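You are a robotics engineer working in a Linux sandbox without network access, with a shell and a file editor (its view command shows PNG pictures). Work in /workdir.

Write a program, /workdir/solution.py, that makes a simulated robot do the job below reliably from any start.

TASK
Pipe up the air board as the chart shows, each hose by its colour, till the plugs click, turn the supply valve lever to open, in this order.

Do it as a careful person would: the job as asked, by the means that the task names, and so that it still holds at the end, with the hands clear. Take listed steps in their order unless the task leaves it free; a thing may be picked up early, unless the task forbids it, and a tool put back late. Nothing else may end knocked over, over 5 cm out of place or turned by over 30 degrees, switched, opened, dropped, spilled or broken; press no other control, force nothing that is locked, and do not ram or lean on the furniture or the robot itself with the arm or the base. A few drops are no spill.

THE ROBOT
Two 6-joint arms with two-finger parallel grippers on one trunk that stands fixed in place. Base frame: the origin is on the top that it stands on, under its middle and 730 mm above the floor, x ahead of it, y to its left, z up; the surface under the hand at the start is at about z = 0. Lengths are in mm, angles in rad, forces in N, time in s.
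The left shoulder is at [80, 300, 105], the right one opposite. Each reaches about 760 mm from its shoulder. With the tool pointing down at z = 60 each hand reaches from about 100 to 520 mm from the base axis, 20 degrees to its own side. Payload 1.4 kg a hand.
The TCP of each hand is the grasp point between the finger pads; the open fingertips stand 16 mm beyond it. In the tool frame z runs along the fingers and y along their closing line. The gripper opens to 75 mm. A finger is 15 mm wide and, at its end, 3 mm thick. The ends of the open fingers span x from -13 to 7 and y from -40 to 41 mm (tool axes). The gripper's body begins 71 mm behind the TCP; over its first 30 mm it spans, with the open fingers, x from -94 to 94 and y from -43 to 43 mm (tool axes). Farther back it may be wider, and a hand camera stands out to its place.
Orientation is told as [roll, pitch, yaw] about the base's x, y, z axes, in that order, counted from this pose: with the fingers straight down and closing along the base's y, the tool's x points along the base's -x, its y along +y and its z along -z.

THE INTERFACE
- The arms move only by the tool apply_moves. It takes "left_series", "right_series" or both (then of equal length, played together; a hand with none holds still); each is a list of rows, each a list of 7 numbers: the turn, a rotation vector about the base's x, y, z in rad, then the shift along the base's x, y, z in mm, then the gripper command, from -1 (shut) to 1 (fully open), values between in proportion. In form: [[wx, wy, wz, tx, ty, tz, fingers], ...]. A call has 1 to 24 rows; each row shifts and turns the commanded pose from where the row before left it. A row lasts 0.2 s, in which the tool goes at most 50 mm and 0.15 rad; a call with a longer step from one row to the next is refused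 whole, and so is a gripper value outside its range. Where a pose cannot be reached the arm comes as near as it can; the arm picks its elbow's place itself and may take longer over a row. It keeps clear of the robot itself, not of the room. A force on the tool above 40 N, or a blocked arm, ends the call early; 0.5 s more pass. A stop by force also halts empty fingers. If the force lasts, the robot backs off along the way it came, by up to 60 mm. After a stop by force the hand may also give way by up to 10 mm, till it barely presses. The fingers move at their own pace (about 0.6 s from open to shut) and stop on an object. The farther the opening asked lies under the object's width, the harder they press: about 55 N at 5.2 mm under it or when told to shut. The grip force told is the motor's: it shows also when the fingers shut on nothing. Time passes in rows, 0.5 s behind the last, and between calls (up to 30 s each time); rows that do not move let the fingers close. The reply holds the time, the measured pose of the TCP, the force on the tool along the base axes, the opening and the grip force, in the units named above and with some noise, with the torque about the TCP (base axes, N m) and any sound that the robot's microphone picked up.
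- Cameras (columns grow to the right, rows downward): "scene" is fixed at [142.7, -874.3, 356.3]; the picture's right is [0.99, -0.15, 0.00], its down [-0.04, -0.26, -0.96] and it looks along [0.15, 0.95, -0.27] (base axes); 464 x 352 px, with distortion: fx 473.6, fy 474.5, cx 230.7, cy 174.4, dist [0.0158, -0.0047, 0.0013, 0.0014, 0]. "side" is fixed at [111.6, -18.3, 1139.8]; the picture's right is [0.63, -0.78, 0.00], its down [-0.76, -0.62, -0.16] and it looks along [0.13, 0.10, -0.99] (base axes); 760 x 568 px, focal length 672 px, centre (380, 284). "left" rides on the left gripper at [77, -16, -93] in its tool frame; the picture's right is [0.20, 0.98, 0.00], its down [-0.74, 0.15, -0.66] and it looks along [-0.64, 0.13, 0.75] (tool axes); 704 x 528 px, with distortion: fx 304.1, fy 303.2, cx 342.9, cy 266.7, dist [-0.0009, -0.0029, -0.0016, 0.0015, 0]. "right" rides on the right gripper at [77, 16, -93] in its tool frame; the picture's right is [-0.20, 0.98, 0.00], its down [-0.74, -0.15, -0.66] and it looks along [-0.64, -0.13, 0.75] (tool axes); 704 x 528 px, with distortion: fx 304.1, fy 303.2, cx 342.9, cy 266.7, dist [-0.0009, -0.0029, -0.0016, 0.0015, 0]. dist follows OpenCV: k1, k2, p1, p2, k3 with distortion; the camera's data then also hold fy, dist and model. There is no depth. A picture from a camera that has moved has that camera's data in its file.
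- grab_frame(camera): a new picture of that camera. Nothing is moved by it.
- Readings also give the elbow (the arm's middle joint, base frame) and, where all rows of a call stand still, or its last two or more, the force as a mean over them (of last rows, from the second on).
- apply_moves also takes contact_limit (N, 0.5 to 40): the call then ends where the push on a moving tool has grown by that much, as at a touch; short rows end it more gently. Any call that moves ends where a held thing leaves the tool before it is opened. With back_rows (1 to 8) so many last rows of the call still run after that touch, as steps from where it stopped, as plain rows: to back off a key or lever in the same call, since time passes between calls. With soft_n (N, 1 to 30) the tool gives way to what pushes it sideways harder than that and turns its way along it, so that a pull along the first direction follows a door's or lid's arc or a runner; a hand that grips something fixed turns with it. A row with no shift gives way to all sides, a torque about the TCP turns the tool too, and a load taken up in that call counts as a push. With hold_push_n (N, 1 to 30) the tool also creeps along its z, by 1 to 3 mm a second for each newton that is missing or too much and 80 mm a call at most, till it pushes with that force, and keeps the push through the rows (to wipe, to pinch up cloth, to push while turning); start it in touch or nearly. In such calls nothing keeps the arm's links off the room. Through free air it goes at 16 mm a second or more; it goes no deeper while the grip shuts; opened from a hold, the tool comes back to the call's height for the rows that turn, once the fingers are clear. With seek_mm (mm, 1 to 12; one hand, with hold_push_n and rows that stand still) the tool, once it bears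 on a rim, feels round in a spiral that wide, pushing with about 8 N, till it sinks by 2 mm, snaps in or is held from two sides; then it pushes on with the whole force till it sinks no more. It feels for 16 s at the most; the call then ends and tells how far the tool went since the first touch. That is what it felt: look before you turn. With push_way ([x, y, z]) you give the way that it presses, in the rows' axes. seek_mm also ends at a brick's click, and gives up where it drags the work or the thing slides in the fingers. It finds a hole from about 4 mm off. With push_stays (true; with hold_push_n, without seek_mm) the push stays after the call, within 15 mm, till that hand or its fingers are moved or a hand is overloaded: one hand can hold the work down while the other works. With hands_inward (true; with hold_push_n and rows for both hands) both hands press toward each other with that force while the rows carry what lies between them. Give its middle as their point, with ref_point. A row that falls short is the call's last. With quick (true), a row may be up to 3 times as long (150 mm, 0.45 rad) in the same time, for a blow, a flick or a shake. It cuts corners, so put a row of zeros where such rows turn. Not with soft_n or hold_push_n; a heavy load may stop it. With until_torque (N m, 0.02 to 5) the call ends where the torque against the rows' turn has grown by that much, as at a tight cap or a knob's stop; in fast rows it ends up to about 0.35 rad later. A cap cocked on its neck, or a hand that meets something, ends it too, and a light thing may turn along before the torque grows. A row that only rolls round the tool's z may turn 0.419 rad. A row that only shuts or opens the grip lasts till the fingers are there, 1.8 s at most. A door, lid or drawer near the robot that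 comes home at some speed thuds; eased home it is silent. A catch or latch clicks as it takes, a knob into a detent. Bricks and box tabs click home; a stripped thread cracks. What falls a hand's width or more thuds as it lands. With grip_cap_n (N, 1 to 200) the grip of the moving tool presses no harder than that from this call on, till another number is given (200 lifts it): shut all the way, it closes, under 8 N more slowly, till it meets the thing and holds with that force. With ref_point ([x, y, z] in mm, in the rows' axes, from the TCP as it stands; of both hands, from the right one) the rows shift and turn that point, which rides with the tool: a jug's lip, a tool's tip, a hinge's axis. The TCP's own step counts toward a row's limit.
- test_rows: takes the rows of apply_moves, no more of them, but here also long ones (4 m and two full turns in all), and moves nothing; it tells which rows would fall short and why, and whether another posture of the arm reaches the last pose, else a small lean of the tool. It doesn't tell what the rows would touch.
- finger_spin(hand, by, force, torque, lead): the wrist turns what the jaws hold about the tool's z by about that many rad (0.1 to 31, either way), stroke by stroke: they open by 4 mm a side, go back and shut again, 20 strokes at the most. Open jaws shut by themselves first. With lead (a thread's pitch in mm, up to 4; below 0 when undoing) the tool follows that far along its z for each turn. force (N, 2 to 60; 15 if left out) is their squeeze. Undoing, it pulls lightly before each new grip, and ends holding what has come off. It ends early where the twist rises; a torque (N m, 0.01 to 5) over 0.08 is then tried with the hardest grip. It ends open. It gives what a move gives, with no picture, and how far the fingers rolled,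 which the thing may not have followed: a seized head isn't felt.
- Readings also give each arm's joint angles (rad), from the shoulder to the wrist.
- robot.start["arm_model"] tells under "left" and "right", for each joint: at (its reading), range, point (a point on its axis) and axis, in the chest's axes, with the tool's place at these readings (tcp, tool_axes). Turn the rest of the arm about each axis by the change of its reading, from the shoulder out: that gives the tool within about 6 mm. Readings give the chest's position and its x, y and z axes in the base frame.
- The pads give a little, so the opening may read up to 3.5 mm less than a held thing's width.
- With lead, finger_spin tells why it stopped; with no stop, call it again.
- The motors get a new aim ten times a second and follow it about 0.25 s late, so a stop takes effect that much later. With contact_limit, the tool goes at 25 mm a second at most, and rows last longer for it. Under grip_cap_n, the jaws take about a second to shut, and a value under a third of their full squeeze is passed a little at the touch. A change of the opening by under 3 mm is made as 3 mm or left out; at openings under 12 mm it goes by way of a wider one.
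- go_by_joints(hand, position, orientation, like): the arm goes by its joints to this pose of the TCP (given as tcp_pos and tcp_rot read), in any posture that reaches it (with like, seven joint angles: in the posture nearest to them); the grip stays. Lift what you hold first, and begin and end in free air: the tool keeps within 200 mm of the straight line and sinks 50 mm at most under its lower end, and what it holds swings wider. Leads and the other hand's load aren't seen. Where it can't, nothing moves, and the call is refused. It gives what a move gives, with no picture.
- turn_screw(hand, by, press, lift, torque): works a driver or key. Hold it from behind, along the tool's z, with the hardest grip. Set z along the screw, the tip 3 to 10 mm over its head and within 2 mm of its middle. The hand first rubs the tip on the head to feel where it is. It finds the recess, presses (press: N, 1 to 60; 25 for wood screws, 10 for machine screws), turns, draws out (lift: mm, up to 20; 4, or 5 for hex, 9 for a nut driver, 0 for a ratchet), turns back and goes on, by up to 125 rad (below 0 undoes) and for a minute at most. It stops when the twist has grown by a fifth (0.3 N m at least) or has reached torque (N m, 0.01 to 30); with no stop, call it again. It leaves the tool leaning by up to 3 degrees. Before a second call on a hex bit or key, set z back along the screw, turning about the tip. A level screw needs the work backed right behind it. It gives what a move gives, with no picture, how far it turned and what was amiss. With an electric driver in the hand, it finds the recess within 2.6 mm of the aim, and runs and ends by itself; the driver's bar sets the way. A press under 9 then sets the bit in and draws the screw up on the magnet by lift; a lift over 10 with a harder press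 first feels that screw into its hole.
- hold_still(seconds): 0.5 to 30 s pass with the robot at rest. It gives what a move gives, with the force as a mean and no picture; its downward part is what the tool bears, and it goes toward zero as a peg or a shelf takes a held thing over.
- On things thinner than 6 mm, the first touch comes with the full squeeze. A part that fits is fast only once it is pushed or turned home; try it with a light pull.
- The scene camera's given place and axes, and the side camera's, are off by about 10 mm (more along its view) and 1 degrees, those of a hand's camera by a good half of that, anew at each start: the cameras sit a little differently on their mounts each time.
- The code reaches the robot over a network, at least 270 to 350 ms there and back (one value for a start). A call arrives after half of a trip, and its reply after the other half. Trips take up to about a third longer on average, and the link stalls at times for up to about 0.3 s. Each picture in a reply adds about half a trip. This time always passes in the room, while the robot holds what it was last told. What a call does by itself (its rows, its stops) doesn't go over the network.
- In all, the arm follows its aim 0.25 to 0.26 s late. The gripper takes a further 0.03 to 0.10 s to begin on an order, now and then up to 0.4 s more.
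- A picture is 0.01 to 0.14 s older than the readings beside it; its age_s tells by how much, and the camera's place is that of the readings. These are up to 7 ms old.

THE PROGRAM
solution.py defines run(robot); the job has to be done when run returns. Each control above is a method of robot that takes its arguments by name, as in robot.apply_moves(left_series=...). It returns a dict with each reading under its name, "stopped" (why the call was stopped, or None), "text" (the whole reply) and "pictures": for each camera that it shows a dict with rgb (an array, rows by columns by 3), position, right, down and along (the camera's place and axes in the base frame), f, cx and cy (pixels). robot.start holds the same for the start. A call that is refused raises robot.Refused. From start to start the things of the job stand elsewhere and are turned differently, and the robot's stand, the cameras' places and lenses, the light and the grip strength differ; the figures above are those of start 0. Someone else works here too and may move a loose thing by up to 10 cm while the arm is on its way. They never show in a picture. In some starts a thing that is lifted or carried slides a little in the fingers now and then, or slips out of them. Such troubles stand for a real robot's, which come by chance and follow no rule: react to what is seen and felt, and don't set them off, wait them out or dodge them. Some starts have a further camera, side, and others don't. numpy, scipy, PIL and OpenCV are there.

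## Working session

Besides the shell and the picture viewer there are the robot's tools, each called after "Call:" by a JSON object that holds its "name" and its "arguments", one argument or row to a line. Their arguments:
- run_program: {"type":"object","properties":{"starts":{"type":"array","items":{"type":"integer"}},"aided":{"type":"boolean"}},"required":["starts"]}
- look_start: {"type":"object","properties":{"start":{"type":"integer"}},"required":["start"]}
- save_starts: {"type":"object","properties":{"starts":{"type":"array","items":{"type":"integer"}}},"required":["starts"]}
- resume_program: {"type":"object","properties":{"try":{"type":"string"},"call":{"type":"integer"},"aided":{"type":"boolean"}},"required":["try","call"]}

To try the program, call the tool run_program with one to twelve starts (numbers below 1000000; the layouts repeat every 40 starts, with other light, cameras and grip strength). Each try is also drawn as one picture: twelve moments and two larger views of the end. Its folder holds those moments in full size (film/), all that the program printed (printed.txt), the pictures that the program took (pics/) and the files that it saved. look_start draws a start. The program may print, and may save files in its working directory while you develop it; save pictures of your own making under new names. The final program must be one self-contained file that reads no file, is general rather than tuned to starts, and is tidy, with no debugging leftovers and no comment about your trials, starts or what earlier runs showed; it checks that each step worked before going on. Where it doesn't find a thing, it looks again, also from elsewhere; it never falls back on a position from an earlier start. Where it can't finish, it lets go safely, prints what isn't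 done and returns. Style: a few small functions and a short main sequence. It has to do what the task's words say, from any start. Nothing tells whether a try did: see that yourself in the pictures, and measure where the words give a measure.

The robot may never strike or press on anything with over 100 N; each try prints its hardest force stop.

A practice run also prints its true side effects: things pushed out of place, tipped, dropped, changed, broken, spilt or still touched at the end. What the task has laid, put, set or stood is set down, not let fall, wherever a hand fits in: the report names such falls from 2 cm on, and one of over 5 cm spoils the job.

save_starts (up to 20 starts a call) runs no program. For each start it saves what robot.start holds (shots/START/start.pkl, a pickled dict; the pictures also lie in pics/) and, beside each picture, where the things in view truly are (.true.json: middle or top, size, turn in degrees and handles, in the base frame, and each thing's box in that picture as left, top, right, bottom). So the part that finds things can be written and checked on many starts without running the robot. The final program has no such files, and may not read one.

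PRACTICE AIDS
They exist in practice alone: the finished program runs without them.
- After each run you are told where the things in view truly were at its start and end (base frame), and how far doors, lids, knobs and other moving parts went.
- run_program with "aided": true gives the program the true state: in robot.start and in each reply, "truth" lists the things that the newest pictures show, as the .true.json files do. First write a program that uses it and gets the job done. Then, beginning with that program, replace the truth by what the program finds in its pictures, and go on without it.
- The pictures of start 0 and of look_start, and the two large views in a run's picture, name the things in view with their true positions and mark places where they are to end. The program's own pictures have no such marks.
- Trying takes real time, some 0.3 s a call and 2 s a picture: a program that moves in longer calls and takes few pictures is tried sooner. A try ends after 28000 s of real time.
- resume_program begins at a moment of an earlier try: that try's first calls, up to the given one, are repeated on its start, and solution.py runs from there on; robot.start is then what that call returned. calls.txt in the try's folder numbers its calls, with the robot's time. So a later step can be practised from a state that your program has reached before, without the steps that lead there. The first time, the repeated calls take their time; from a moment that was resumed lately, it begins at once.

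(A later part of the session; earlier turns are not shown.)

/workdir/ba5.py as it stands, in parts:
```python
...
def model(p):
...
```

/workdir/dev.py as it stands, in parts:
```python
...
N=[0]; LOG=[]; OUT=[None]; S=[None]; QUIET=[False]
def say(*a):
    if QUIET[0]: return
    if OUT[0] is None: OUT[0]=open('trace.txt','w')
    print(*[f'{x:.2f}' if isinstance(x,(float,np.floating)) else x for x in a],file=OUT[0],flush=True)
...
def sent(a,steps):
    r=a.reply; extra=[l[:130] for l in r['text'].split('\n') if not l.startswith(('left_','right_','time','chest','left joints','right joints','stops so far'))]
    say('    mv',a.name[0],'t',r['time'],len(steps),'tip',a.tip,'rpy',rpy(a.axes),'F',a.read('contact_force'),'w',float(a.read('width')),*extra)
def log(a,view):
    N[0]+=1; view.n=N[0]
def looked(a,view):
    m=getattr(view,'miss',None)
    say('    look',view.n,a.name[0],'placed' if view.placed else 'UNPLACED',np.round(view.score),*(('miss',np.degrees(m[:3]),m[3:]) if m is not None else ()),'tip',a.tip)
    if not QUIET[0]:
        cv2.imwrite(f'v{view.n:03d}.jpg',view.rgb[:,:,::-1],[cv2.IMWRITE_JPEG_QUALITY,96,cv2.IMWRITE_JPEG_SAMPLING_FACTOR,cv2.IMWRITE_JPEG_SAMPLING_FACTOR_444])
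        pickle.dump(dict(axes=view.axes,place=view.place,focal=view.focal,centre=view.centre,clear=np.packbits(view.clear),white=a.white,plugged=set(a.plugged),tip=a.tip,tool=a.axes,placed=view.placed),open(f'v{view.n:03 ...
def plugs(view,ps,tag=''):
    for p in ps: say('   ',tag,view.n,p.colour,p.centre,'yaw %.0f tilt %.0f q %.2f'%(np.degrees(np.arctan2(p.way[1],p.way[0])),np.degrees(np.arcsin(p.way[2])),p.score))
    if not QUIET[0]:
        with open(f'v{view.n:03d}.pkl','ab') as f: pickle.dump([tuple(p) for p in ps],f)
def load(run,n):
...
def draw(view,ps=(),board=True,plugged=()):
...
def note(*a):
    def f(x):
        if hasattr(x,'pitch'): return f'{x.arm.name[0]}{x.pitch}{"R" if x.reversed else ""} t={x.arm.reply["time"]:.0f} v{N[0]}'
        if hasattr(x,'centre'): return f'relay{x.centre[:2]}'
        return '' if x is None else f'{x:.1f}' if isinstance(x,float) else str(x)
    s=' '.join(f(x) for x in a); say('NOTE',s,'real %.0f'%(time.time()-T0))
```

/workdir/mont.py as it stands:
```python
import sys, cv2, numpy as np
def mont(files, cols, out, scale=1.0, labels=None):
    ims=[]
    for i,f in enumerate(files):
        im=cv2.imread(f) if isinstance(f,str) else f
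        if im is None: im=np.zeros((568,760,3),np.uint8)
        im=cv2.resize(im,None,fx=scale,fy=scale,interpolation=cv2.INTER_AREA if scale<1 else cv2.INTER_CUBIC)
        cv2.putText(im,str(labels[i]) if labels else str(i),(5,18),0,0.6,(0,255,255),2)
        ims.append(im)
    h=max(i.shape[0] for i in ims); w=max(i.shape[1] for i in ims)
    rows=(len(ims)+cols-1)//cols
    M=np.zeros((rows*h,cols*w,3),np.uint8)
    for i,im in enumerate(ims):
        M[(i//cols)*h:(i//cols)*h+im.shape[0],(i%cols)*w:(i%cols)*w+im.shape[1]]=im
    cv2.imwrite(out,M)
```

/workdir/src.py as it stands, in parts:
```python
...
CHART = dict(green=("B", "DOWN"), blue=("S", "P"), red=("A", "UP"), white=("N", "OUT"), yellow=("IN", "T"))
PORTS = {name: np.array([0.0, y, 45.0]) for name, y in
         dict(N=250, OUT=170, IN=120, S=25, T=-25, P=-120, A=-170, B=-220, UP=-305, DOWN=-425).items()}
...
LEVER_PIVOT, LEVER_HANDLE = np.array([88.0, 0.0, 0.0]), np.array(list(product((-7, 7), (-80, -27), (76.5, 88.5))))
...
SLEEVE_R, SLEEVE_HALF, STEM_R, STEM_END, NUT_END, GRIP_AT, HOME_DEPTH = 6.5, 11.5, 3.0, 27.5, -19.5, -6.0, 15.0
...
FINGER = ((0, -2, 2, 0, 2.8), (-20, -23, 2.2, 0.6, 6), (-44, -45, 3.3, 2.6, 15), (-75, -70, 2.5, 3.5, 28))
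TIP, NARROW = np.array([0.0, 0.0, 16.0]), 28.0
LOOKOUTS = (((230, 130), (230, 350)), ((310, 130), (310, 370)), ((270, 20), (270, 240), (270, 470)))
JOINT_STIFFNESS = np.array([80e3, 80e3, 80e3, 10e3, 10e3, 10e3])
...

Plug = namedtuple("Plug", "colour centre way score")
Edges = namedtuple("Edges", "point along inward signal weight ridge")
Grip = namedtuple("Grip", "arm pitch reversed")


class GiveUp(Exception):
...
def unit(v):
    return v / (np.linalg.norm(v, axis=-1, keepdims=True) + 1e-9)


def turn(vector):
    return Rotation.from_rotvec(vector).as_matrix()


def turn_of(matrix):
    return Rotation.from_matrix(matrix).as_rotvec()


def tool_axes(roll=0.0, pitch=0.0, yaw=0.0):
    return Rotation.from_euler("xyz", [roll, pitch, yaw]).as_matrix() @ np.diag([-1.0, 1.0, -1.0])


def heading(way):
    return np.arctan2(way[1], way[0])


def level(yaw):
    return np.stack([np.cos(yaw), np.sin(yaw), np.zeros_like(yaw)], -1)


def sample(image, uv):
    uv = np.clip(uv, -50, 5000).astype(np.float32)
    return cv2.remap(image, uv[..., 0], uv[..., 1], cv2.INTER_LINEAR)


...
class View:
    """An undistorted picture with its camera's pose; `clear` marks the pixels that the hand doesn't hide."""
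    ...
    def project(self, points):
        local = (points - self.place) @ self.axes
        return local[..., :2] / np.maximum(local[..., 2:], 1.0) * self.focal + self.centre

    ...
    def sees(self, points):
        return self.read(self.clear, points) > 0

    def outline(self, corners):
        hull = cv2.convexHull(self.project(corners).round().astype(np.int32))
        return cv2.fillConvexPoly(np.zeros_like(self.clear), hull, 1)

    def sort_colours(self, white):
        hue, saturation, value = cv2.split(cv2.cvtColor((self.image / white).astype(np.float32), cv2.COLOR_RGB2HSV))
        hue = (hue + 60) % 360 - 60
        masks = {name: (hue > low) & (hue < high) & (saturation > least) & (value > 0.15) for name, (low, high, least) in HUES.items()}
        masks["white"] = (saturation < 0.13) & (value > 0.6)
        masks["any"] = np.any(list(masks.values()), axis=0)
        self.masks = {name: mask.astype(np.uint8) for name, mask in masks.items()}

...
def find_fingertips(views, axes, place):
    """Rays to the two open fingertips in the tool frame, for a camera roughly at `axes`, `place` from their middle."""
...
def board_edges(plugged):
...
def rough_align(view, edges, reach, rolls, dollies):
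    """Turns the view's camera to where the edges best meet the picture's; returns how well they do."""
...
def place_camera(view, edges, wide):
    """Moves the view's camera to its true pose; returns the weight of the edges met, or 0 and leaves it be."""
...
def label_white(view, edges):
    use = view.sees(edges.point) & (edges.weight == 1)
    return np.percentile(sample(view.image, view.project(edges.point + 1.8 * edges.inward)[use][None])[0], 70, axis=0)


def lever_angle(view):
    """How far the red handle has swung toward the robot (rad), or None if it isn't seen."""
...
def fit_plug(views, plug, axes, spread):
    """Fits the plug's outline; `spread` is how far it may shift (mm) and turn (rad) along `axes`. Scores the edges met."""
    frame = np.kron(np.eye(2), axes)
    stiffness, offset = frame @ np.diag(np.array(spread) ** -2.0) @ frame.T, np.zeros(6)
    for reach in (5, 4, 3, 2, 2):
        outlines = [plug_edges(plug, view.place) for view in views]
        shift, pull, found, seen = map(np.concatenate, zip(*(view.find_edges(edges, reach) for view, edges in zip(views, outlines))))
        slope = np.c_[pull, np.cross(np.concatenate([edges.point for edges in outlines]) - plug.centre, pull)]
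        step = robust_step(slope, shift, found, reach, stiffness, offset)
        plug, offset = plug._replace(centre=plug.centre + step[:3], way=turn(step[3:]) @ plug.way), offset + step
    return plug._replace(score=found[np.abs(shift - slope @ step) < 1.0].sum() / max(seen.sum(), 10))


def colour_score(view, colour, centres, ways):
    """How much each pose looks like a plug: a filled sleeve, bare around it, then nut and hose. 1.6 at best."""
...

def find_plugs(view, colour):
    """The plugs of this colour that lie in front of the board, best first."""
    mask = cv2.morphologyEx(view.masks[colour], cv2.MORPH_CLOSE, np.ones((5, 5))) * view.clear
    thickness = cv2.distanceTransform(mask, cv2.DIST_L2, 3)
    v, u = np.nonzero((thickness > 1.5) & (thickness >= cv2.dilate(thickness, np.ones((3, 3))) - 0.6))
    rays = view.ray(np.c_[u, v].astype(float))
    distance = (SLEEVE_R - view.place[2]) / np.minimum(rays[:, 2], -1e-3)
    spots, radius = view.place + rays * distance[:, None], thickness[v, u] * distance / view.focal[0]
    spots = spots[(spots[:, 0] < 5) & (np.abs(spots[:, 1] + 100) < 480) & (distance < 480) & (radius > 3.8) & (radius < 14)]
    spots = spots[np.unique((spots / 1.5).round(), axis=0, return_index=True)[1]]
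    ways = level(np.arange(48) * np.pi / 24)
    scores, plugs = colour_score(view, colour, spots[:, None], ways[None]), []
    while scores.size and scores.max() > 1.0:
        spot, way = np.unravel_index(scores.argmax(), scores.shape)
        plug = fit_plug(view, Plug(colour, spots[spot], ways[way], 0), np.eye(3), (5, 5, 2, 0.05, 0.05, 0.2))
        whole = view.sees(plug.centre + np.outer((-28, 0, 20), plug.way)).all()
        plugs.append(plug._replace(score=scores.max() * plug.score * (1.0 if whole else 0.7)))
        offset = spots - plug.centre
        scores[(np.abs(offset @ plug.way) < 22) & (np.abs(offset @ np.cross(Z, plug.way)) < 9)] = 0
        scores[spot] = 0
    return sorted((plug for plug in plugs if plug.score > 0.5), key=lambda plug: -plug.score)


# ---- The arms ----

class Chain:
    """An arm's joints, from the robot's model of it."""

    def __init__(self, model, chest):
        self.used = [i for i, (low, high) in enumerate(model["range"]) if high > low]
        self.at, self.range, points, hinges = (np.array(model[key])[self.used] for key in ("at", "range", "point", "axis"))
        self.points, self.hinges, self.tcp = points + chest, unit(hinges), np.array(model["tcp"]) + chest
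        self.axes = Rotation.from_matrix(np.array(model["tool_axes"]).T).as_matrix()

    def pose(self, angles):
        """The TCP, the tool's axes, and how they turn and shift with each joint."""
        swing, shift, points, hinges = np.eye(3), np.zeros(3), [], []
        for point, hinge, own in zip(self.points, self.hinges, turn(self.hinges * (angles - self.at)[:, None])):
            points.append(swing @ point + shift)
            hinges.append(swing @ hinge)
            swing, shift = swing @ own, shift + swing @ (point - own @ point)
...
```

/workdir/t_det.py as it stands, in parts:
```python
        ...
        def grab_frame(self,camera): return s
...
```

```bash
cd /workdir && cp src.py src_v1.py && python - <<'E'
s=open('src.py').read()
s=s[:s.index('def find_plugs')]
s=s.replace('''Grip = namedtuple("Grip", "arm pitch reversed")
''','')
s=s.replace('''DRIFT = ''','''BACKLASH = np.array([0.004, 0.011, 0.006, 0.0065, 0.008, 0.009])
DRIFT = ''')
s=s.replace('''def sample(image, uv):''','''def frame(way, side=None):
    """Axes along a plug: ahead, to its left and up."""
    side = unit(np.cross(Z, way)) if side is None else side
    return np.array([way, side, np.cross(way, side)]).T


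def sample(image, uv):''')
s=s.replace('''    frame = np.kron(np.eye(2), axes)
    stiffness, offset = frame @ np.diag(np.array(spread) ** -2.0) @ frame.T, np.zeros(6)''','''    axes = np.kron(np.eye(2), axes)
    stiffness, offset = axes @ np.diag(np.array(spread) ** -2.0) @ axes.T, np.zeros(6)''')
s=s.replace('''Plug = namedtuple(''','''LYING, FREE = (5, 5, 1.5, 0.1, 0.07, 0.2), (12, 12, 12, 0.3, 0.3, 0.3)

Plug = namedtuple(''')
s+='''def find_plugs(view, colour):
    """The loose plugs of this colour in front of the board, best first. They may lie on the table or hang in the air."""
    mask = cv2.morphologyEx(view.masks[colour], cv2.MORPH_CLOSE, np.ones((5, 5))) * view.clear
    thickness = cv2.distanceTransform(mask, cv2.DIST_L2, 3)
    v, u = np.nonzero((thickness > 1.5) & (thickness >= cv2.dilate(thickness, np.ones((3, 3))) - 0.6))
    rays, poses, plugs = view.ray(np.c_[u, v].astype(float)), [], []
    for height, tilt in ((SLEEVE_R, 0), (25, 0), (45, 0), (20, -0.6), (45, -0.6)):
        distance = (height - view.place[2]) / np.minimum(rays[:, 2], -1e-3)
        spots, radius = view.place + rays * distance[:, None], thickness[v, u] * distance / view.focal[0]
        spots = spots[(spots[:, 0] < 5 - height / 2) & (np.abs(spots[:, 1] + 100) < 480) & (distance < 480) & (radius > 3.8) & (radius < 11)]
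        spots = spots[np.unique((spots / 2).round(), axis=0, return_index=True)[1]]
        ways = level(np.arange(36) * np.pi / 18) * np.cos(tilt) + Z * np.sin(tilt)
        scores = colour_score(view, colour, spots[:, None], ways[None]) - 0.1 * (height > SLEEVE_R)
        poses += [(row.max(), spot, ways[row.argmax()]) for row, spot in zip(scores, spots) if row.max() > 1.0]
    poses.sort(key=lambda pose: -pose[0])
    while poses:
        (score, spot, way), ray = poses[0], unit(poses[0][1] - view.place)
        lying = fit_plug([view], Plug(colour, spot + ray * (SLEEVE_R - spot[2]) / ray[2], unit(way * [1, 1, 0]), 0), np.eye(3), LYING)
        plug = lying if lying.score > 0.85 else fit_plug([view], Plug(colour, spot, way, 0), np.eye(3), FREE)
        plug = plug if plug.score > lying.score + 0.12 and plug.centre[2] > 10 else lying
        whole = view.sees(plug.centre + np.outer((-28, 0, 20), plug.way)).all()
        plugs.append(plug._replace(score=score * plug.score * (1.0 if whole else 0.7)))
        body = view.outline(plug.centre + np.array(list(product((-18, 18), (-6, 6), (-6, 6)))) @ frame(plug.way).T)
        poses = [pose for pose in poses[1:] if not view.read(body, pose[1][None])[0]]
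    return sorted((plug for plug in plugs if plug.score > 0.5), key=lambda plug: -plug.score)


def plug_in_port(view, port):
    """The plug of the right colour that sticks in this port, or None."""
    colour = next(colour for colour, ports in CHART.items() if port in ports)
    guesses = (Plug(colour, PORTS[port] + (depth - STEM_END) * X, X, 0) for depth in (15, 11, 7, 3))
    plug = max((fit_plug([view], guess, np.eye(3), (3, 0.7, 0.5, 0.1, 0.03, 0.06)) for guess in guesses), key=lambda plug: plug.score)
    filled = view.read(view.masks[colour], plug.centre + np.array(list(product((-8, -4, 0, 4), (-4, 0, 4), (3,))))).mean()
    return plug if plug.score > 0.5 and filled > (0.2 if colour == "white" else 0.5) else None


def stem_end(plug):
    return plug.centre + STEM_END * plug.way


# ---- The arms ----

class Chain:
    """An arm's joints, from the robot's model of it."""

    def __init__(self, model, chest):
        self.used = [i for i, (low, high) in enumerate(model["range"]) if high > low]
        self.at, self.range, points, hinges = (np.array(model[key])[self.used] for key in ("at", "range", "point", "axis"))
        self.points, self.hinges, self.tcp = points + chest, unit(hinges), np.array(model["tcp"]) + chest
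        self.axes = Rotation.from_matrix(np.array(model["tool_axes"]).T).as_matrix()

    def pose(self, angles):
        """The TCP, the tool's axes, and how they turn and shift with each joint."""
        swing, shift, points, hinges = np.eye(3), np.zeros(3), [], []
        for point, hinge, own in zip(self.points, self.hinges, turn(self.hinges * (angles - self.at)[:, None])):
            points.append(swing @ point + shift)
            hinges.append(swing @ hinge)
            swing, shift = swing @ own, shift + swing @ (point - own @ point)
        tcp = swing @ self.tcp + shift
        return tcp, swing @ self.axes, np.c_[hinges, np.cross(hinges, tcp - points)].T

    def solve(self, tcp, axes, angles):
        """The joint angles, found from `angles`, that come nearest to this pose, and whether they reach it."""
        scale = np.repeat([200.0, 1.0], 3)
        for _ in range(20):
            at, own, slope = self.pose(angles)
            error, slope = np.r_[turn_of(axes @ own.T), tcp - at] * scale, slope * scale[:, None]
            if np.abs(error).max() < 0.05:
                return angles, True
            step = np.linalg.solve(slope.T @ slope + 30 * np.eye(6), slope.T @ error)
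            angles = angles + step * min(1, 0.5 / np.abs(step).max())
        return angles, False

    def after(self, angles, steps):
        tcp, axes, _ = self.pose(angles)
        for step in steps:
            tcp, axes = tcp + step[3:], turn(step[:3]) @ axes
        return self.solve(tcp, axes, angles)[0]


class Arm:
    """One arm with its camera. `tip` (between the fingertips) and `axes` are its best known pose in the board's frame."""

    def __init__(self, robot, name, plugged):
        self.robot, self.name, self.plugged, self.side = robot, name, plugged, 1 if name == "left" else -1
        self.chain = Chain(robot.start["arm_model"][name], np.array(robot.start["chest position"]))
        self.reply, self.opening, self.white, self.clicked = robot.start, 75.0, np.full(3, 220.0), False
        self.held = None  # the held plug, in the tool's axes from the tip
        self.offsets = np.zeros(9)  # what the six joints' readings are off by, then the board's place
        self.lead = np.zeros(6)  # how far each joint's aim runs ahead of it, held back by friction
        self.update()
        view = View(robot.start["pictures"][name])
        self.camera_axes, self.camera_place = self.axes.T @ view.axes, self.axes.T @ (view.place - self.tip)

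    def read(self, what):
        return np.array(self.reply[f"{self.name}_{what}"])

    def update(self):
        self.angles = self.read("joint angles")[self.chain.used]
        self.slope = np.c_[self.chain.pose(self.angles)[2], np.r_[np.zeros((3, 3)), -np.eye(3)]]
        self.error = self.slope @ self.offsets
        self.axes = turn(self.error[:3]) @ tool_axes(*self.read("tcp_rot"))
        self.tip = self.read("tcp_pos") + self.error[3:] + self.axes @ TIP

    def rows(self, steps):
        return {self.name + "_series": [[*map(float, step), 2 * self.opening / 75 - 1] for step in steps]}

    def send(self, steps):
        counts = [int(max(np.linalg.norm(step[:3]) / 0.148, np.linalg.norm(step[3:]) / 49)) + 1 for step in steps]
        steps = [step / count for step, count in zip(steps, counts) for _ in range(count)]
        for first in range(0, len(steps), 24):
            aimed = self.chain.after(self.angles, steps[first:first + 24])
            self.reply = self.robot.apply_moves(**self.rows(steps[first:first + 24]))
            self.clicked |= any(sound in str(self.reply.get("heard")) for sound in ("snap", "click"))
            before = self.angles
            self.update()
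            lead = np.where(np.abs(self.angles - before) > 0.06, self.angles - before, self.lead + aimed - self.angles)
            self.lead = np.clip(lead, -BACKLASH, BACKLASH)
            dev.sent(self, steps)  #dbg
            if self.reply["stopped"]:
                self.lead = np.zeros(6)
                break

    def steps(self, poses):
        poses = [(self.tip, self.axes), *poses]
        return [np.r_[turn_of(b @ a.T), q - p - (b - a) @ TIP] for (p, a), (q, b) in zip(poses, poses[1:])]

    def move(self, tip, axes=None, pace=40.0):
        """Goes straight to the pose, taking up each joint's backlash on the way."""
        step = self.steps([(tip, self.axes if axes is None else axes)])[0]
        goal = self.chain.after(self.angles, [step])
        lead = np.where(np.abs(goal - self.angles) > 0.0015, np.sign(goal - self.angles) * BACKLASH, self.lead)
        extra = self.chain.pose(goal)[2] @ lead - self.slope[:, :6] @ self.lead
        count = int(max(np.linalg.norm(step[3:]) / pace, np.linalg.norm(step[:3]) / 0.12)) + 1
        self.send([step / count + extra] + [step / count] * (count - 1) + [np.zeros(6)])
        dev.say('       aim miss', self.tip - tip)  #dbg

    def travel(self, tip, axes):
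        """Goes up clear of the hoses, then across."""
        if self.tip[2] < 70:
            self.move(np.r_[self.tip[:2], 95.0], pace=25)
        self.move(tip, axes)

    def suits(self, tip, axes):
        """Whether the joints reach the pose with some room to spare."""
        angles, found = self.chain.solve(tip - axes @ TIP - self.error[3:], turn(-self.error[:3]) @ axes, self.chain.at)
        return found and np.all((angles > self.chain.range[:, 0] + 0.08) & (angles < self.chain.range[:, 1] - 0.08))

    def reaches(self, poses):
        return all(self.suits(*pose) for pose in poses) and "every row is in reach" in self.robot.test_rows(**self.rows(self.steps(poses)))

    def set_opening(self, opening):
        self.opening = opening
        self.send([np.zeros(6)] * 2)

    def press(self, way, force):
        """Pushes along `way` with up to this force and eases off. The joints are soft, so each is aimed ahead by what it will give."""
        rise = np.r_[np.linspace(0, min(force, 12), 5), np.linspace(12, force, max(int((force - 12) / 7.5 + 1.99), 1))[1:]]
        give = self.slope[3:, :6].T @ way / JOINT_STIFFNESS
        poses = [self.chain.pose(self.angles + give * push) for push in (*rise, force, *rise[::-1], 0)]
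        self.send([np.r_[turn_of(b[1] @ a[1].T), b[0] - a[0]] for a, b in zip(poses, poses[1:])])

    def shoot(self):
        answer = self.robot.grab_frame(camera=self.name)
        view = View(answer["pictures"][self.name])
        dev.log(self, view, answer)  #dbg
        return self.mount(view)

    def mount(self, view):
        """Gives the view the pose that the camera is thought to have, and masks the hand in it."""
        view.axes, view.place = self.axes @ self.camera_axes, self.tip + self.axes @ self.camera_place
        half = self.read("width") / 2 + (0.8 if self.read("finger_force") > 10 else 0)
        parts = [[(x, y, z) for x, z in ((-40, -72), (4, -72), (14, -92)) for y in (-58, 58)]]
        for side in (1, -1):
            rings = [[(x, side * (half + y), z) for x, y in ((back, inner), (front, inner), (front, outer), (back / 2, outer))]
                     for z, back, front, inner, outer in FINGER]
            parts += [a + b for a, b in zip(rings, rings[1:])]
        for part in parts:
            view.clear[view.outline(self.tip + np.array(part) @ self.axes.T) > 0] = 0
        return view

    def look(self, rough=False):
        """Takes a picture and, where it shows the board, corrects the arm's pose by it. After a long way the pose is only rough."""
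        view, edges = self.shoot(), board_edges(self.plugged)
        view.placed = bool(place_camera(view, edges, wide=False) or rough and place_camera(view, edges, wide=True))
        if view.placed:
            axes = view.axes @ self.camera_axes.T
            miss = self.steps([(view.place - axes @ self.camera_place, axes)])[0]
            self.offsets += DRIFT @ self.slope.T @ np.linalg.solve(self.slope @ DRIFT @ self.slope.T, miss)
            self.update()
            view.miss = miss  #dbg
        view.sort_colours(self.white)
        dev.looked(self, view)  #dbg
        return view

    def go_to_lookout(self, x=230.0, y=350.0):
        """Goes to a place on the arm's own side, given in the base frame; by default where it is out of the other arm's way."""
        self.travel(np.array([x, self.side * y, 135.0]) - self.offsets[6:], tool_axes(pitch=-0.12))

    def calibrate(self, views):
        a, b = find_fingertips(views, self.camera_axes, self.camera_place)
        far = np.linalg.lstsq(np.c_[a, -b], 78.0 * Y, rcond=None)[0]
        self.camera_place = np.array([2.0, 0, -0.5]) - (a * far[0] + b * far[1]) / 2


def search_board(view, ahead):
    """Tries places for the board along a line this far ahead of the robot; returns the one that fits the view, or None."""
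    axes, place, edges = view.axes, view.place, board_edges(())

    def aim(origin):
        view.axes, view.place = axes, place - origin
        return view

    guesses = [np.array([ahead, y, 0.0]) for y in range(-70, 340, 40)]
    guesses.sort(key=lambda origin: -rough_align(aim(origin), Edges(*(part[::3] for part in edges)), 46, (-0.07, 0, 0.07), (0,)))
    for origin in guesses[:4]:
        if place_camera(aim(origin), edges, wide=True) > 100:
            return place - view.place
    aim(0)
    return None


def find_board(arm):
    """Finds the fingertips and the board in the arm's camera, and the colour that white has in it."""
    views = [View(arm.robot.start["pictures"][arm.name])]
    arm.go_to_lookout(260, 330)
    views.append(arm.shoot())
    for lookout, distances in (((310, 130), (430,)), ((330, 60), (430, 400, 460)), ((300, 220), (430, 400, 460, 370, 490))):
        arm.go_to_lookout(*lookout)
        views.append(arm.shoot())
        arm.calibrate(views)
        view = views[-1]
        view.clear[6:-6, 6:-6] = 1
        for ahead in distances:
            origin = search_board(arm.mount(view), ahead)
            if origin is not None:
                arm.offsets[6:8], arm.white = origin[:2], label_white(view, board_edges(()))
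                arm.update()
                if arm.look(rough=True).placed:
                    dev.note('board', arm.name, arm.offsets[6:], np.degrees(arm.offsets[:6]), arm.camera_place, arm.white)  #dbg
                    arm.opening = NARROW
                    return arm.go_to_lookout()
                arm.offsets[:] = 0
                arm.update()
    raise GiveUp("the air board wasn't found")


# ---- Handling a plug ----

def hold_for(plug, pitch, at=GRIP_AT, backward=False):
    """How the plug is to lie in the hand: gripped this far along it, with the fingers pitched so."""
    axes = tool_axes(pitch=pitch, yaw=np.pi * backward)
    return plug._replace(centre=np.array([-at, 0, SLEEVE_R - 0.3]) @ axes, way=X @ axes)


def hand_pose(plug, hold, above=0.0):
    """The hand's pose that has the plug in this hold, or this far above that."""
    axes = frame(plug.way) @ frame(hold.way, -np.sign(hold.way[0]) * Y).T
    return plug.centre - axes @ hold.centre + above * Z, axes


def before_port(plug, mouth, gap):
    return plug._replace(centre=mouth - (STEM_END + gap) * X, way=X)


def holds(arm):
    return 4.0 < arm.read("width") < 14.5


def let_go(arm):
    arm.set_opening(NARROW - 6)
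    arm.held = None
    arm.move(np.r_[arm.tip[:2] - 8 * unit(arm.axes[:2, 2]), max(arm.tip[2] + 45, 85)], pace=20)
    arm.opening = NARROW


def locate(arm, plug, hold):
    """Looks at the plug from beside and from above, and returns its pose and the views, or None if it is gone."""
    tip, axes = hand_pose(plug, hold, 65)
    aside = [tip + 50 * side * axes[:, 1] for side in np.array([1, -1]) * np.sign(axes[:, 1] @ (arm.tip - tip))]
    arm.travel(next((place for place in aside if arm.reaches([(place, axes), (tip, axes)])), tip), axes)
    views = [arm.look(rough=True)]
    near = [other for other in find_plugs(views[0], plug.colour) if np.linalg.norm(other.centre - plug.centre) < 45]
    dev.plugs(views[0], near, 'near')  #dbg
    plug = min(near, key=lambda other: np.linalg.norm(other.centre - plug.centre) - 20 * other.way @ plug.way - 20 * other.score, default=None)
    if plug is None:
        return None, views
    arm.move(*hand_pose(plug, hold, 42), pace=20)
    views.append(arm.look())
    ray = unit(plug.centre - views[0].place)
    fits = [fit_plug(views, plug._replace(centre=plug.centre + step * ray), np.eye(3), FREE) for step in (0, -7, 7, -15, 15, -24)]
    return max(fits, key=lambda fit: fit.score), views


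def refit(views, plug):
    """Fits the plug anew; if it is down on the table, that tells its height better than the pictures do."""
    if plug.centre[2] < 9 and abs(plug.way[2]) < 0.2:
        plug = fit_plug(views, plug._replace(centre=np.r_[plug.centre[:2], SLEEVE_R + 10 * abs(plug.way[2])]), np.eye(3), (5, 5, 0.3, 0.1, 0.1, 0.2))
    else:
        plug = fit_plug(views, plug, np.eye(3), (5, 5, 3, 0.1, 0.1, 0.2))
    dev.plugs(views[-1], [plug], 'over')  #dbg
    return plug


def finger_lanes(view, plug, hold):
    """How far left and right of the plug the fingers come down between whatever lies beside it."""
    lanes, widths = [], np.arange(9.0, 26)
    for side in (1, -1):
        spots = np.array([[(s - hold.centre @ hold.way, side * t, 0) for s in range(-6, 10, 2)] for t in widths])
        taken = view.read(view.masks["any"], plug.centre + spots @ frame(plug.way).T).sum(1) > 1
        lanes.append(np.clip((widths[np.argmax(taken)] + 3) / 2, 7.5, 13.0) if taken.any() else 13.0)
    return lanes


def pick(arm, plug, hold):
    """Takes the plug in about this hold and lifts it a little."""
    plug, views = locate(arm, plug, hold)
    dev.plugs(views[-1], [plug] if plug else [], 'two')  #dbg
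    if plug is None or plug.score < 0.4:
        return False
    plug = refit(views, plug)
    left, right = finger_lanes(views[-1], plug, hold)
    arm.opening, shift = left + right, (left - right) / 2 * frame(plug.way)[:, 1]
    for _ in range(3):
        tip, axes = hand_pose(plug, hold, 17)
        arm.move(tip + shift, axes, pace=15)
        view = arm.look()
        plug = refit([views[0], view] if view.placed == views[0].placed else [view], plug)
        tip, axes = hand_pose(plug, hold)
        if np.linalg.norm((tip + shift - arm.tip)[:2]) < 2.0:
            break
    if plug.score < 0.4:
        return False
    arm.move(tip + shift, axes, pace=6)
    dev.say('  lanes', left, right, 'down', arm.tip - tip - shift)  #dbg
    if arm.tip[2] - tip[2] < 4.5:
        arm.set_opening(0.0)
        arm.held = plug._replace(centre=(plug.centre - arm.tip) @ arm.axes * [1, 0, 1], way=unit(plug.way @ arm.axes * [1, 0, 1]))
        dev.say('  held', arm.held.centre, 100 * arm.held.way, 'width', float(arm.read("width")))  #dbg
    if holds(arm):
        arm.move(arm.tip + 30 * Z, pace=10)
    if not holds(arm):
        let_go(arm)
    return arm.held is not None


def see_held(arm, rough=False):
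    """Takes a picture, follows any slide of the plug in the fingers, and returns the plug's pose."""
    view, axes = arm.look(rough), arm.axes @ frame(arm.held.way, Y)
    guess = arm.held._replace(centre=arm.tip + arm.axes @ arm.held.centre, way=arm.axes @ arm.held.way)
    plug = fit_plug([view], guess, axes, (1, 0.5, 0.1, 0.1, 0.1 if rough else 0.015, 0.02))
    if plug.score < 0.8:
        slid = (fit_plug([view], guess._replace(centre=guess.centre + s * guess.way), axes, (4, 0.7, 0.2, 0.1, 0.15, 0.05)) for s in (0, -4, 4, -9, 9))
        plug = max([plug, *(fit._replace(score=fit.score - 0.12) for fit in slid)], key=lambda fit: fit.score)
    arm.held = plug._replace(centre=(plug.centre - arm.tip) @ arm.axes * [1, 0, 1], way=unit(plug.way @ arm.axes * [1, 0, 1]))
    dev.plugs(view, [plug], 'held')  #dbg
    dev.say('      in hand', arm.held.centre, 100 * arm.held.way, 'stem', stem_end(plug))  #dbg
    return plug


def carry_path(plug, goal, hold):
    """The hand's poses for taking a plug over the other hoses: the farther it goes, the higher."""
    height = min(max(60, plug.centre[2] + 20) + np.linalg.norm(goal.centre - plug.centre) / 4, 125)
    ends = (end._replace(centre=np.r_[min(end.centre[0], -55), end.centre[1], height], way=unit(end.way * [1, 1, 0])) for end in (plug, goal))
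    return [hand_pose(end, hold) for end in ends]


def carry(arm, goal):
    plug = arm.held._replace(centre=arm.tip + arm.axes @ arm.held.centre - 30 * Z, way=arm.axes @ arm.held.way)
    for pose in carry_path(plug, goal, arm.held):
        if holds(arm):
            arm.move(*pose, pace=22)
    return holds(arm)


def set_down(arm, spot):
    for above, pace in ((14, 15), (0, 5)):
        if holds(arm):
            arm.move(*hand_pose(spot, arm.held, above), pace=pace)
            if above:
                arm.look(rough=True)
    let_go(arm)


def line_up(arm, mouth):
    """Brings the stem's end just before the mouth, in line with it."""
    for step in range(9):
        if not holds(arm):
            return False
        plug = see_held(arm, rough=step == 0)
        gap, off = mouth[0] - stem_end(plug)[0], np.linalg.norm((mouth - stem_end(plug))[1:])
        if gap < -4 or (gap < 5 and off < 0.9 + step / 12 and np.linalg.norm(plug.way - X) < 0.04):
            return True
        arm.move(*hand_pose(before_port(plug, mouth, np.clip(min(gap / 2.5, 3 * off), 2.5, 12)), arm.held), pace=15)
    return holds(arm)


def feed(arm, port):
    """Feeds the stem into the port's bore with a light push."""
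    for nudge in (0 * Z, 0 * Z, 1.5 * Z, -1.5 * Z, 1.5 * Y, -1.5 * Y):
        if not line_up(arm, PORTS[port] + nudge):
            return False
        arm.clicked = False
        arm.move(arm.tip + 8 * X, pace=3)
        arm.press(X, 10)
        arm.plugged.add(port)
        if stem_end(see_held(arm))[0] > 4:
            return True
        arm.plugged.discard(port)
        arm.move(arm.tip - 14 * X, pace=5)
    return False


def regrip(arm, port):
    """Takes a fresh, straight hold on the plug that sticks in this port."""
    arm.set_opening(NARROW - 6)
    arm.held = None
    for _ in range(4):
        plug = plug_in_port(arm.look(), port)
        if plug is None:
            return False
        plug = plug._replace(way=X)
        tip, axes = hand_pose(plug, hold_for(plug, -0.3))
        if np.linalg.norm(tip - arm.tip) < 1.5 and np.linalg.norm(turn_of(axes @ arm.axes.T)) < 0.05:
            break
        arm.move(tip, axes, pace=8)
    arm.set_opening(0.0)
    arm.held = plug._replace(centre=(plug.centre - arm.tip) @ arm.axes * [1, 0, 1], way=unit(X @ arm.axes * [1, 0, 1]))
    dev.note('regrip', port, arm.held.centre)  #dbg
    return holds(arm)


def press_home(arm, port):
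    """Presses the plug in, ever more firmly, till it clicks."""
    for force in (26, 31, 34, 36):
        if not arm.clicked:
            arm.press(X, force)
        depth = stem_end(see_held(arm))[0]
        dev.say('  pressed', force, depth, arm.clicked)  #dbg
        if arm.clicked and depth > HOME_DEPTH - 3:
            return True
        arm.clicked = False
        if not holds(arm) or (depth < 4 and not feed(arm, port)) or (force > 26 and not regrip(arm, port)):
            return False
    return False


# ---- Choosing what to do ----

def survey(arms, wanted, rows):
    """Looks over the table. Returns the likeliest loose plugs, no more of each colour than wanted, and the views."""
    views, sighted, plugs = [], [], []
    for arm in sorted(arms, key=lambda arm: arm.side * (arm.tip[1] + arm.offsets[7])):
        for lookout in sorted(sum(LOOKOUTS[:rows], ()), key=lambda lookout: lookout[1]):
            arm.go_to_lookout(*lookout)
            views.append(arm.look(rough=True))
            found = [plug for colour in wanted for plug in find_plugs(views[-1], colour)]
            dev.plugs(views[-1], found, 'seen')  #dbg
            sighted += [(plug, views[-1]) for plug in found]
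        if rows > 1:
            arm.go_to_lookout()
    for plug, view in sorted(sighted, key=lambda pair: -pair[0].score):
        same = [other.centre - plug.centre for other in plugs if other.colour == plug.colour]
        ray = unit(plug.centre - view.place)
        if len(same) < wanted[plug.colour] and all(np.linalg.norm(apart - ray * np.clip(apart @ ray, -30, 30)) > 11 for apart in same):
            plugs.append(plug)
    return plugs, views


def clutter(views, plugs, lengths, widths):
    """The share of these places around each plug's pose in which all views of them show a hose or plug."""
    places = np.array(list(product(lengths, widths, (0,))))
    points = np.array([plug.centre + places @ frame(plug.way).T for plug in plugs])
    seen = np.sum([view.sees(points) for view in views], axis=0)
    taken = np.sum([view.read(view.masks["any"], points) for view in views], axis=0)
    return np.where(seen > 0, taken == seen, 0.2).mean(1)


def in_arch(point, colour, margin):
    """Whether the point lies under the arch that this hose makes once both its ends are in."""
    a, b = (PORTS[port][1] for port in CHART[colour])
    depth = (HOSE_LENGTH - 0.57 * abs(a - b)) / 2
    return (max(-32 - point[0], 0) / (depth + margin)) ** 2.5 + abs((point[1] - (a + b) / 2) / (abs(a - b) / 2 + margin)) ** 2.5 < 1


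def trapped(plug, port, colour, margin):
    """Whether the plug would have to leave this hose's arch for its port, which would hook the two hoses together."""
    return plug.colour != colour and plug.centre[2] < 20 and in_arch(plug.centre, colour, margin) and not in_arch(PORTS[port], colour, 0)


def pair_up(plugs, plugged):
    """Gives each loose plug a port, so that no hose crosses itself."""
    pairs = []
    for colour, ports in CHART.items():
        ends = sorted((plug for plug in plugs if plug.colour == colour), key=lambda plug: -plug.centre[1])
        pairs += zip(ends, [port for port in ports if port not in plugged])
    return pairs


def can_carry(arm, plug, goal, hold):
    return arm.reaches([hand_pose(plug, hold, 50), hand_pose(plug, hold), *carry_path(plug, goal, hold), hand_pose(goal, hold)])


def direct_grip(arms, plug, port):
    """An arm and a hold that take the plug all the way into the port. The fingers must lean back to clear the port."""
    arms = sorted(arms, key=lambda arm: -arm.side * (plug.centre[1] + PORTS[port][1] + 2 * arm.offsets[7]))
    grips = ((arm, hold_for(plug, pitch)) for pitch in (-0.3, -0.42, -0.22) for arm in arms)
    return next(((arm, hold) for arm, hold in grips if can_carry(arm, plug, before_port(plug, PORTS[port], -20), hold)), None)


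def plan_relay(arms, views, plug, port, arches, at):
    """An arm, a hold and a free place outside these arches to lay the plug, from where it can be taken into the port."""
    spots = [plug._replace(centre=np.array([x, y, SLEEVE_R]), way=X) for x in range(-230, -59, 15) for y in range(-530, 341, 15)]
    anchors = [PORTS[other] for other in CHART[plug.colour] if other in arms[0].plugged]
    spots = [spot for spot in spots if not any(trapped(spot, port, colour, 35) for colour in arches)
             and all(np.linalg.norm(spot.centre - anchor) < HOSE_LENGTH - 50 for anchor in anchors)]
    costs = (900 * clutter(views, spots, range(-25, 31, 5), range(-24, 25, 3)) + 200 * clutter(views, spots, range(-110, -29, 8), range(-40, 41, 5))
             + [np.linalg.norm(spot.centre - plug.centre) / 5 + abs(spot.centre[1] - PORTS[port][1]) / 20
                + 15 * sum(trapped(spot, port, colour, 20) for colour in CHART) for spot in spots])
    grips = [(arm, hold_for(plug, pitch, at, back)) for back in (False, True) for pitch in (-0.3, -0.1, 0.1, 0.3, -0.5, -0.8) for arm in arms]
    grips = [(arm, hold) for arm, hold in grips if arm.reaches([hand_pose(plug, hold, 50), hand_pose(plug, hold)])][:8]
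    usual = hold_for(plug, -0.3)
    takers = [arm for arm in arms if arm.suits(*hand_pose(before_port(plug, PORTS[port], -20), usual))]
    spots = [spots[index] for index in np.argsort(costs)[:400]]
    for yaw, spot in product((0.0, 0.8, -0.8, 1.4, -1.4), spots):
        spot = spot._replace(way=level(yaw))
        if any(arm.suits(*hand_pose(spot, usual)) for arm in takers) and any(arm.suits(*hand_pose(spot, hold)) for arm, hold in grips):
            grip = direct_grip(takers, spot, port) and next((grip for grip in grips if can_carry(grip[0], plug, spot, grip[1])), None)
            if grip:
                return *grip, spot
    return None


def choose_colour(pairs, plugged):
    """The hose to do next: one that is begun, else one whose arch traps the fewest plugs."""
    def cost(colour):
        ends = [plug for plug, _ in pairs if plug.colour == colour]
        begun = any(port in plugged for port in CHART[colour])
        unsure = 2 - begun - sum(plug.score > 0.8 for plug in ends)
        return sum(trapped(plug, port, colour, 20) for plug, port in pairs) + ORDER[colour] - 20 * begun + 3 * unsure

    return min({plug.colour for plug, _ in pairs}, key=cost, default=None)


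def plan_step(arms, views, pairs, colour, misses, clear_first):
    """The next move for this hose as (plug, port, arm, hold, spot); with a spot, the plug is only laid down there."""
    def tries(plug):
        return sum(np.linalg.norm(plug.centre - place) < 25 for place in misses)

    def cost(pair):
        plug, port = pair
        middle = np.mean([PORTS[other][1] for other in CHART[colour]])
        leads = (PORTS[port][1] - middle) * (middle - np.mean([end.centre[1] for end, _ in own])) > 0
        crowd = clutter(views, [plug], range(-14, 9, 2), (-17, -14, -11, 11, 14, 17))[0]
        return 4 * crowd - 0.5 * leads + tries(plug) + 2 * (plug.score < 0.8) + 3 * any(trapped(*pair, other, 0) for other in closed)

    closed = [other for other, ports in CHART.items() if set(ports) <= arms[0].plugged]
    own = [pair for pair in pairs if pair[0].colour == colour]
    in_the_way = [pair for pair in pairs if clear_first and trapped(*pair, colour, 15) and pair[0].score > 0.8 and tries(pair[0]) < 3]
    for plug, port in [] if in_the_way else sorted(own, key=cost):
        grip = tries(plug) % 4 < 2 and direct_grip(arms, plug, port)
        if grip:
            return plug, port, *grip, None
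    for plug, port in sorted(in_the_way, key=lambda pair: -pair[0].centre[0]) + sorted(own, key=cost):
        relay = plan_relay(arms, views, plug, port, closed + [colour], (GRIP_AT, GRIP_AT, 20.0, -15.5)[tries(plug) % 4])
        if relay:
            return plug, port, *relay
    return None


# ---- The job ----

def take_step(plug, port, arm, hold, spot):
    """Picks the plug up and lays it on the spot or plugs it in. Returns whether that worked."""
    done = pick(arm, plug, hold) and carry(arm, spot or before_port(plug, PORTS[port], 40))
    done = done and (spot is not None or (feed(arm, port) and press_home(arm, port)))
    if port in arm.plugged or not holds(arm):
        let_go(arm)
    else:
        set_down(arm, spot or plug._replace(centre=np.r_[-90, arm.tip[1], SLEEVE_R], way=X))
    return done


def check_port(arms, port, clicked):
    """Looks at the port from close by and presses its plug home if need be. Returns whether it is home."""
    seated = before_port(Plug(None, None, X, 0), PORTS[port], -HOME_DEPTH)
    arm = next(arm for arm in sorted(arms, key=lambda arm: -arm.side * (PORTS[port][1] + arm.offsets[7])))
    for other in arms:
        if other is not arm and other.side * (other.tip[1] + other.offsets[7]) < 300:
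            other.go_to_lookout()
    for aside in (0, 25, -25):
        tip, axes = hand_pose(seated, hold_for(seated, -0.3), 50)
        arm.travel(tip + aside * Y - 15 * X, axes)
        plug = plug_in_port(arm.look(rough=True), port)
        dev.note('check', port, plug and stem_end(plug), plug and plug.score)  #dbg
        if plug:
            break
    else:
        arm.plugged.discard(port)
        return False
    if clicked and stem_end(plug)[0] > HOME_DEPTH - 2.5:
        return True
    arm.clicked = False
    home = regrip(arm, port) and (press_home(arm, port) or holds(arm) and stem_end(see_held(arm))[0] > HOME_DEPTH - 1.2)
    let_go(arm)
    return home


def pipe_up(arms, plugged):
    misses, rows, colour, cleared = [], 1, None, 0
    for _ in range(45):
        wanted = {colour: len(set(ports) - plugged) for colour, ports in CHART.items() if set(ports) - plugged}
        if not wanted:
            if all([check_port(arms, port, True) for port in PORTS]):
                return
            continue
        plugs, views = survey(arms, wanted, rows)
        pairs = pair_up(plugs, plugged)
        dev.jobs(pairs)  #dbg
        if not any(plug.colour == colour and plug.score > 0.8 for plug in plugs):
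            if colour in wanted and rows < 3:
                rows += 1
                continue
            colour, cleared = choose_colour(pairs, plugged), 0
        step = colour and plan_step(arms, views, pairs, colour, misses, cleared < 6)
        done = step and take_step(*step)
        dev.step(colour, step, done)  #dbg
        if step and not done:
            misses.append(step[0].centre)
            if step[1] in plugged:
                check_port(arms, step[1], False)
        cleared += bool(step and step[0].colour != colour)
        rows, colour = (1, colour) if step else (min(rows + 1, 3), None)
        if len(misses) > 5 or _ > 27:  #dbg
            break  #dbg
    raise GiveUp("not all hoses could be plugged in")


def open_lever(arms):
    """Draws the handle round with the shut fingers, in strokes that grow firmer till it moves."""
    def pose(arm, angle, gap, height):
        reach = LEVER_PIVOT + arm.offsets[6:] - [60, 300 * arm.side, 0]
        return LEVER_PIVOT + np.array([9 + gap, -66, height]) @ turn(angle * Z), tool_axes(pitch=-0.4, yaw=heading(reach))

    for arm in arms:
        arm.go_to_lookout()
    arms = sorted(arms, key=lambda arm: -arm.side * (arm.offsets[7] - 50))
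    arm = next((arm for arm in arms if arm.reaches([pose(arm, 0, 12, 115), pose(arm, 0, 12, 73), pose(arm, 1.6, 0, 73)])), None)
    if not arm:
        raise GiveUp("the lever is out of reach")
    arm.opening = 0.0
    arm.travel(*pose(arm, 0, -60, 125))
    angle, force = lever_angle(arm.look(rough=True)), 4.0
    dev.note('LEVER', arm.name, angle)  #dbg
    arm.move(*pose(arm, angle, 10, 110), pace=15)
    arm.look()
    arm.move(*pose(arm, angle, 10, 74), pace=10)
    arm.look()
    for _ in range(30):
        arm.move(*pose(arm, angle, -2, 74), pace=6)
        arm.press(-X @ turn((angle + 0.1) * Z), force)
        before, angle = angle, lever_angle(arm.look())
        dev.say('  lever', force, angle and np.degrees(angle))  #dbg
        angle = before if angle is None else angle
        if angle > 1.5 and angle - before < 0.02:
            break
        force = min(force + 3 * (angle - before < 0.1), 34)
    arm.move(*pose(arm, angle, 8, 76), pace=10)
    arm.move(*pose(arm, angle, 8, 125), pace=15)
    arm.opening = NARROW
    arm.go_to_lookout()
    dev.note('LEVER', arm.name, np.degrees(angle), force)  #dbg
    if angle < 1.5:
        raise GiveUp("the lever didn't go all the way")


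def run(robot):
    plugged = set()
    arms = [Arm(robot, name, plugged) for name in ("left", "right")]
    try:
        for arm in arms:
            find_board(arm)
        pipe_up(arms, plugged)
        open_lever(arms)
        print("All hoses are plugged in and the supply valve is open.")
    except GiveUp as reason:
        print(f"Not done: {reason}. Ports left open: {sorted(set(PORTS) - plugged)}; the supply valve isn't open.")
'''
s=s.replace('''PORTS = {name''','''ORDER = dict(green=0.0, white=0.2, yellow=0.4, blue=1.5, red=2.5)  # other things being equal, those that go farthest go first
PORTS = {name''')
s=s.replace('''HUES = ''','''HOSE_LENGTH = 310.0
HUES = ''')
open('src.py','w').write(s)
d=open('dev.py').read()
d=d.replace('''def log(a,view):
    N[0]+=1; view.n=N[0]''','''def log(a,view,answer={}):
    N[0]+=1; view.n=N[0]; T=answer.get('truth') or []; view.truth=T['things'] if isinstance(T,dict) else T
    if ORG[0] is None:
        for t in view.truth:
            if 'pivot' in t: ORG[0]=np.array([428,t['pivot'][1],0.])
ORG=[None]
def true_of(view,p):
    T=[t for t in getattr(view,'truth',[]) if t['name']==p.colour+' hose plug']
    if not T or ORG[0] is None: return ''
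    t=min(T,key=lambda t:np.linalg.norm(np.array(t['centre'])-ORG[0]-p.centre)); e=p.centre+4*p.way-(np.array(t['centre'])-ORG[0])
    dy=(np.degrees(np.arctan2(p.way[1],p.way[0]))-t.get('yaw',0)-90+180)%360-180
    extra={k:v for k,v in t.items() if k not in ('name','centre','yaw','box','size','top_z')}
    return f'ERR {e} {dy:.0f} {extra or ""}'
def jobs(pairs): say('  jobs',*[f'{port}{p.centre.round().astype(int)}{np.degrees(np.arctan2(p.way[1],p.way[0])):.0f}/{p.score:.1f}' for p,port in pairs])
def step(colour,s,done):
    if not s: return note('STEP',colour,'no plan')
    p,port,a,h,spot=s
    note('STEP',colour[0],port,p.centre.round().astype(int),'%.0f'%np.degrees(np.arctan2(p.way[1],p.way[0])),a.name[0],'p%.2f'%-np.arcsin(h.way[2]),'at%.0f'%-(h.centre@h.way),'back' if h.way[0]>0 else '','' if spot is None else f'-> {spot.centre[:2].astype(int)}','ok' if done else 'FAIL',f't={a.reply["time"]:.0f} v{N[0]}')''')
d=d.replace("np.degrees(np.arcsin(p.way[2])),p.score))","np.degrees(np.arcsin(p.way[2])),p.score),true_of(view,p))")
d=d.replace("        if hasattr(x,'pitch'): return f'{x.arm.name[0]}{x.pitch}{\"R\" if x.reversed else \"\"} t={x.arm.reply[\"time\"]:.0f} v{N[0]}'\n","")
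open('dev.py','w').write(d)
E
cat > t_find.py <<'E'
import dev,src,time,sys,numpy as np
from src import *
from mont import mont
dev.QUIET[0]=True; ims=[]
for n in map(int,sys.argv[2:]):
    v=dev.load(sys.argv[1],n); t=time.time(); F=[p for c in CHART for p in find_plugs(v,c)]; print(n,'%.2fs'%(time.time()-t),*[f'{p.colour[0]}{p.centre.round().astype(int)} t{np.degrees(np.arcsin(p.way[2])):.0f} q{p.score:.2f}' for p in F])
    im=dev.draw(v,F,False)
    for c in CHART:
        g=np.array([(x,y,30.) for x in range(-220,0,2) for y in range(-470,300,2) if in_arch((x,y),c,0) and not in_arch((x,y),c,-2)])
        for u in (v.project(g)*2).astype(int): cv2.circle(im,tuple(map(int,u)),1,(0,0,0),-1)
    ims.append(im[:760])
mont(ims,2,'v/a.png',0.62,sys.argv[2:])
E
python t_find.py runs/015_start0 111 123 130 175 174 321
```

```text
111 0.75s g[ -69 -415   19] t-33 q0.79 g[ -42 -432   19] t-40 q0.61 b[ -98 -260   48] t5 q1.41 b[-211 -254    7] t0 q1.12 r[-138 -334    6] t0 q0.71 r[-100 -281   18] t-37 q0.68 w[-45  37   6] t2 q1.39 w[ -28 -239   44] t-32 q0.66 y[-168   33   21] t-36 q0.60
123 0.28s b[ -90 -257   43] t8 q1.18 r[-130 -316   20] t-39 q0.53
130 0.79s g[ -48 -434   18] t-35 q0.54 b[ -80 -261   29] t8 q0.98 r[ -88 -285    6] t-3 q1.19 r[-138 -333    7] t1 q0.85 w[-45  38   6] t2 q1.15
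175 0.95s b[ -35 -121   42] t-35 q0.73 b[ -62 -104   22] t-37 q0.57 r[-141 -339    6] t-1 q1.34 w[-44  39   6] t1 q1.22 w[  26 -235    6] t0 q0.65 w[  28 -477    6] t0 q0.61
174 0.76s b[-19  33  46] t-4 q0.66 b[-85   5  17] t-35 q0.56 w[-57 135   6] t1 q1.44 w[-45  35   6] t1 q1.38 y[-143  158    6] t-0 q1.54 y[-168   52    6] t-2 q1.53
321 0.52s b[-47   2  16] t-34 q0.66 y[-124  196   14] t1 q1.50 y[-144  208    7] t1 q1.19/workdir/src.py:288: RuntimeWarning: invalid value encountered in sqrt
  out = sign * side * np.sqrt(1 - (radius / distance) ** 2) + up * radius / distance
```

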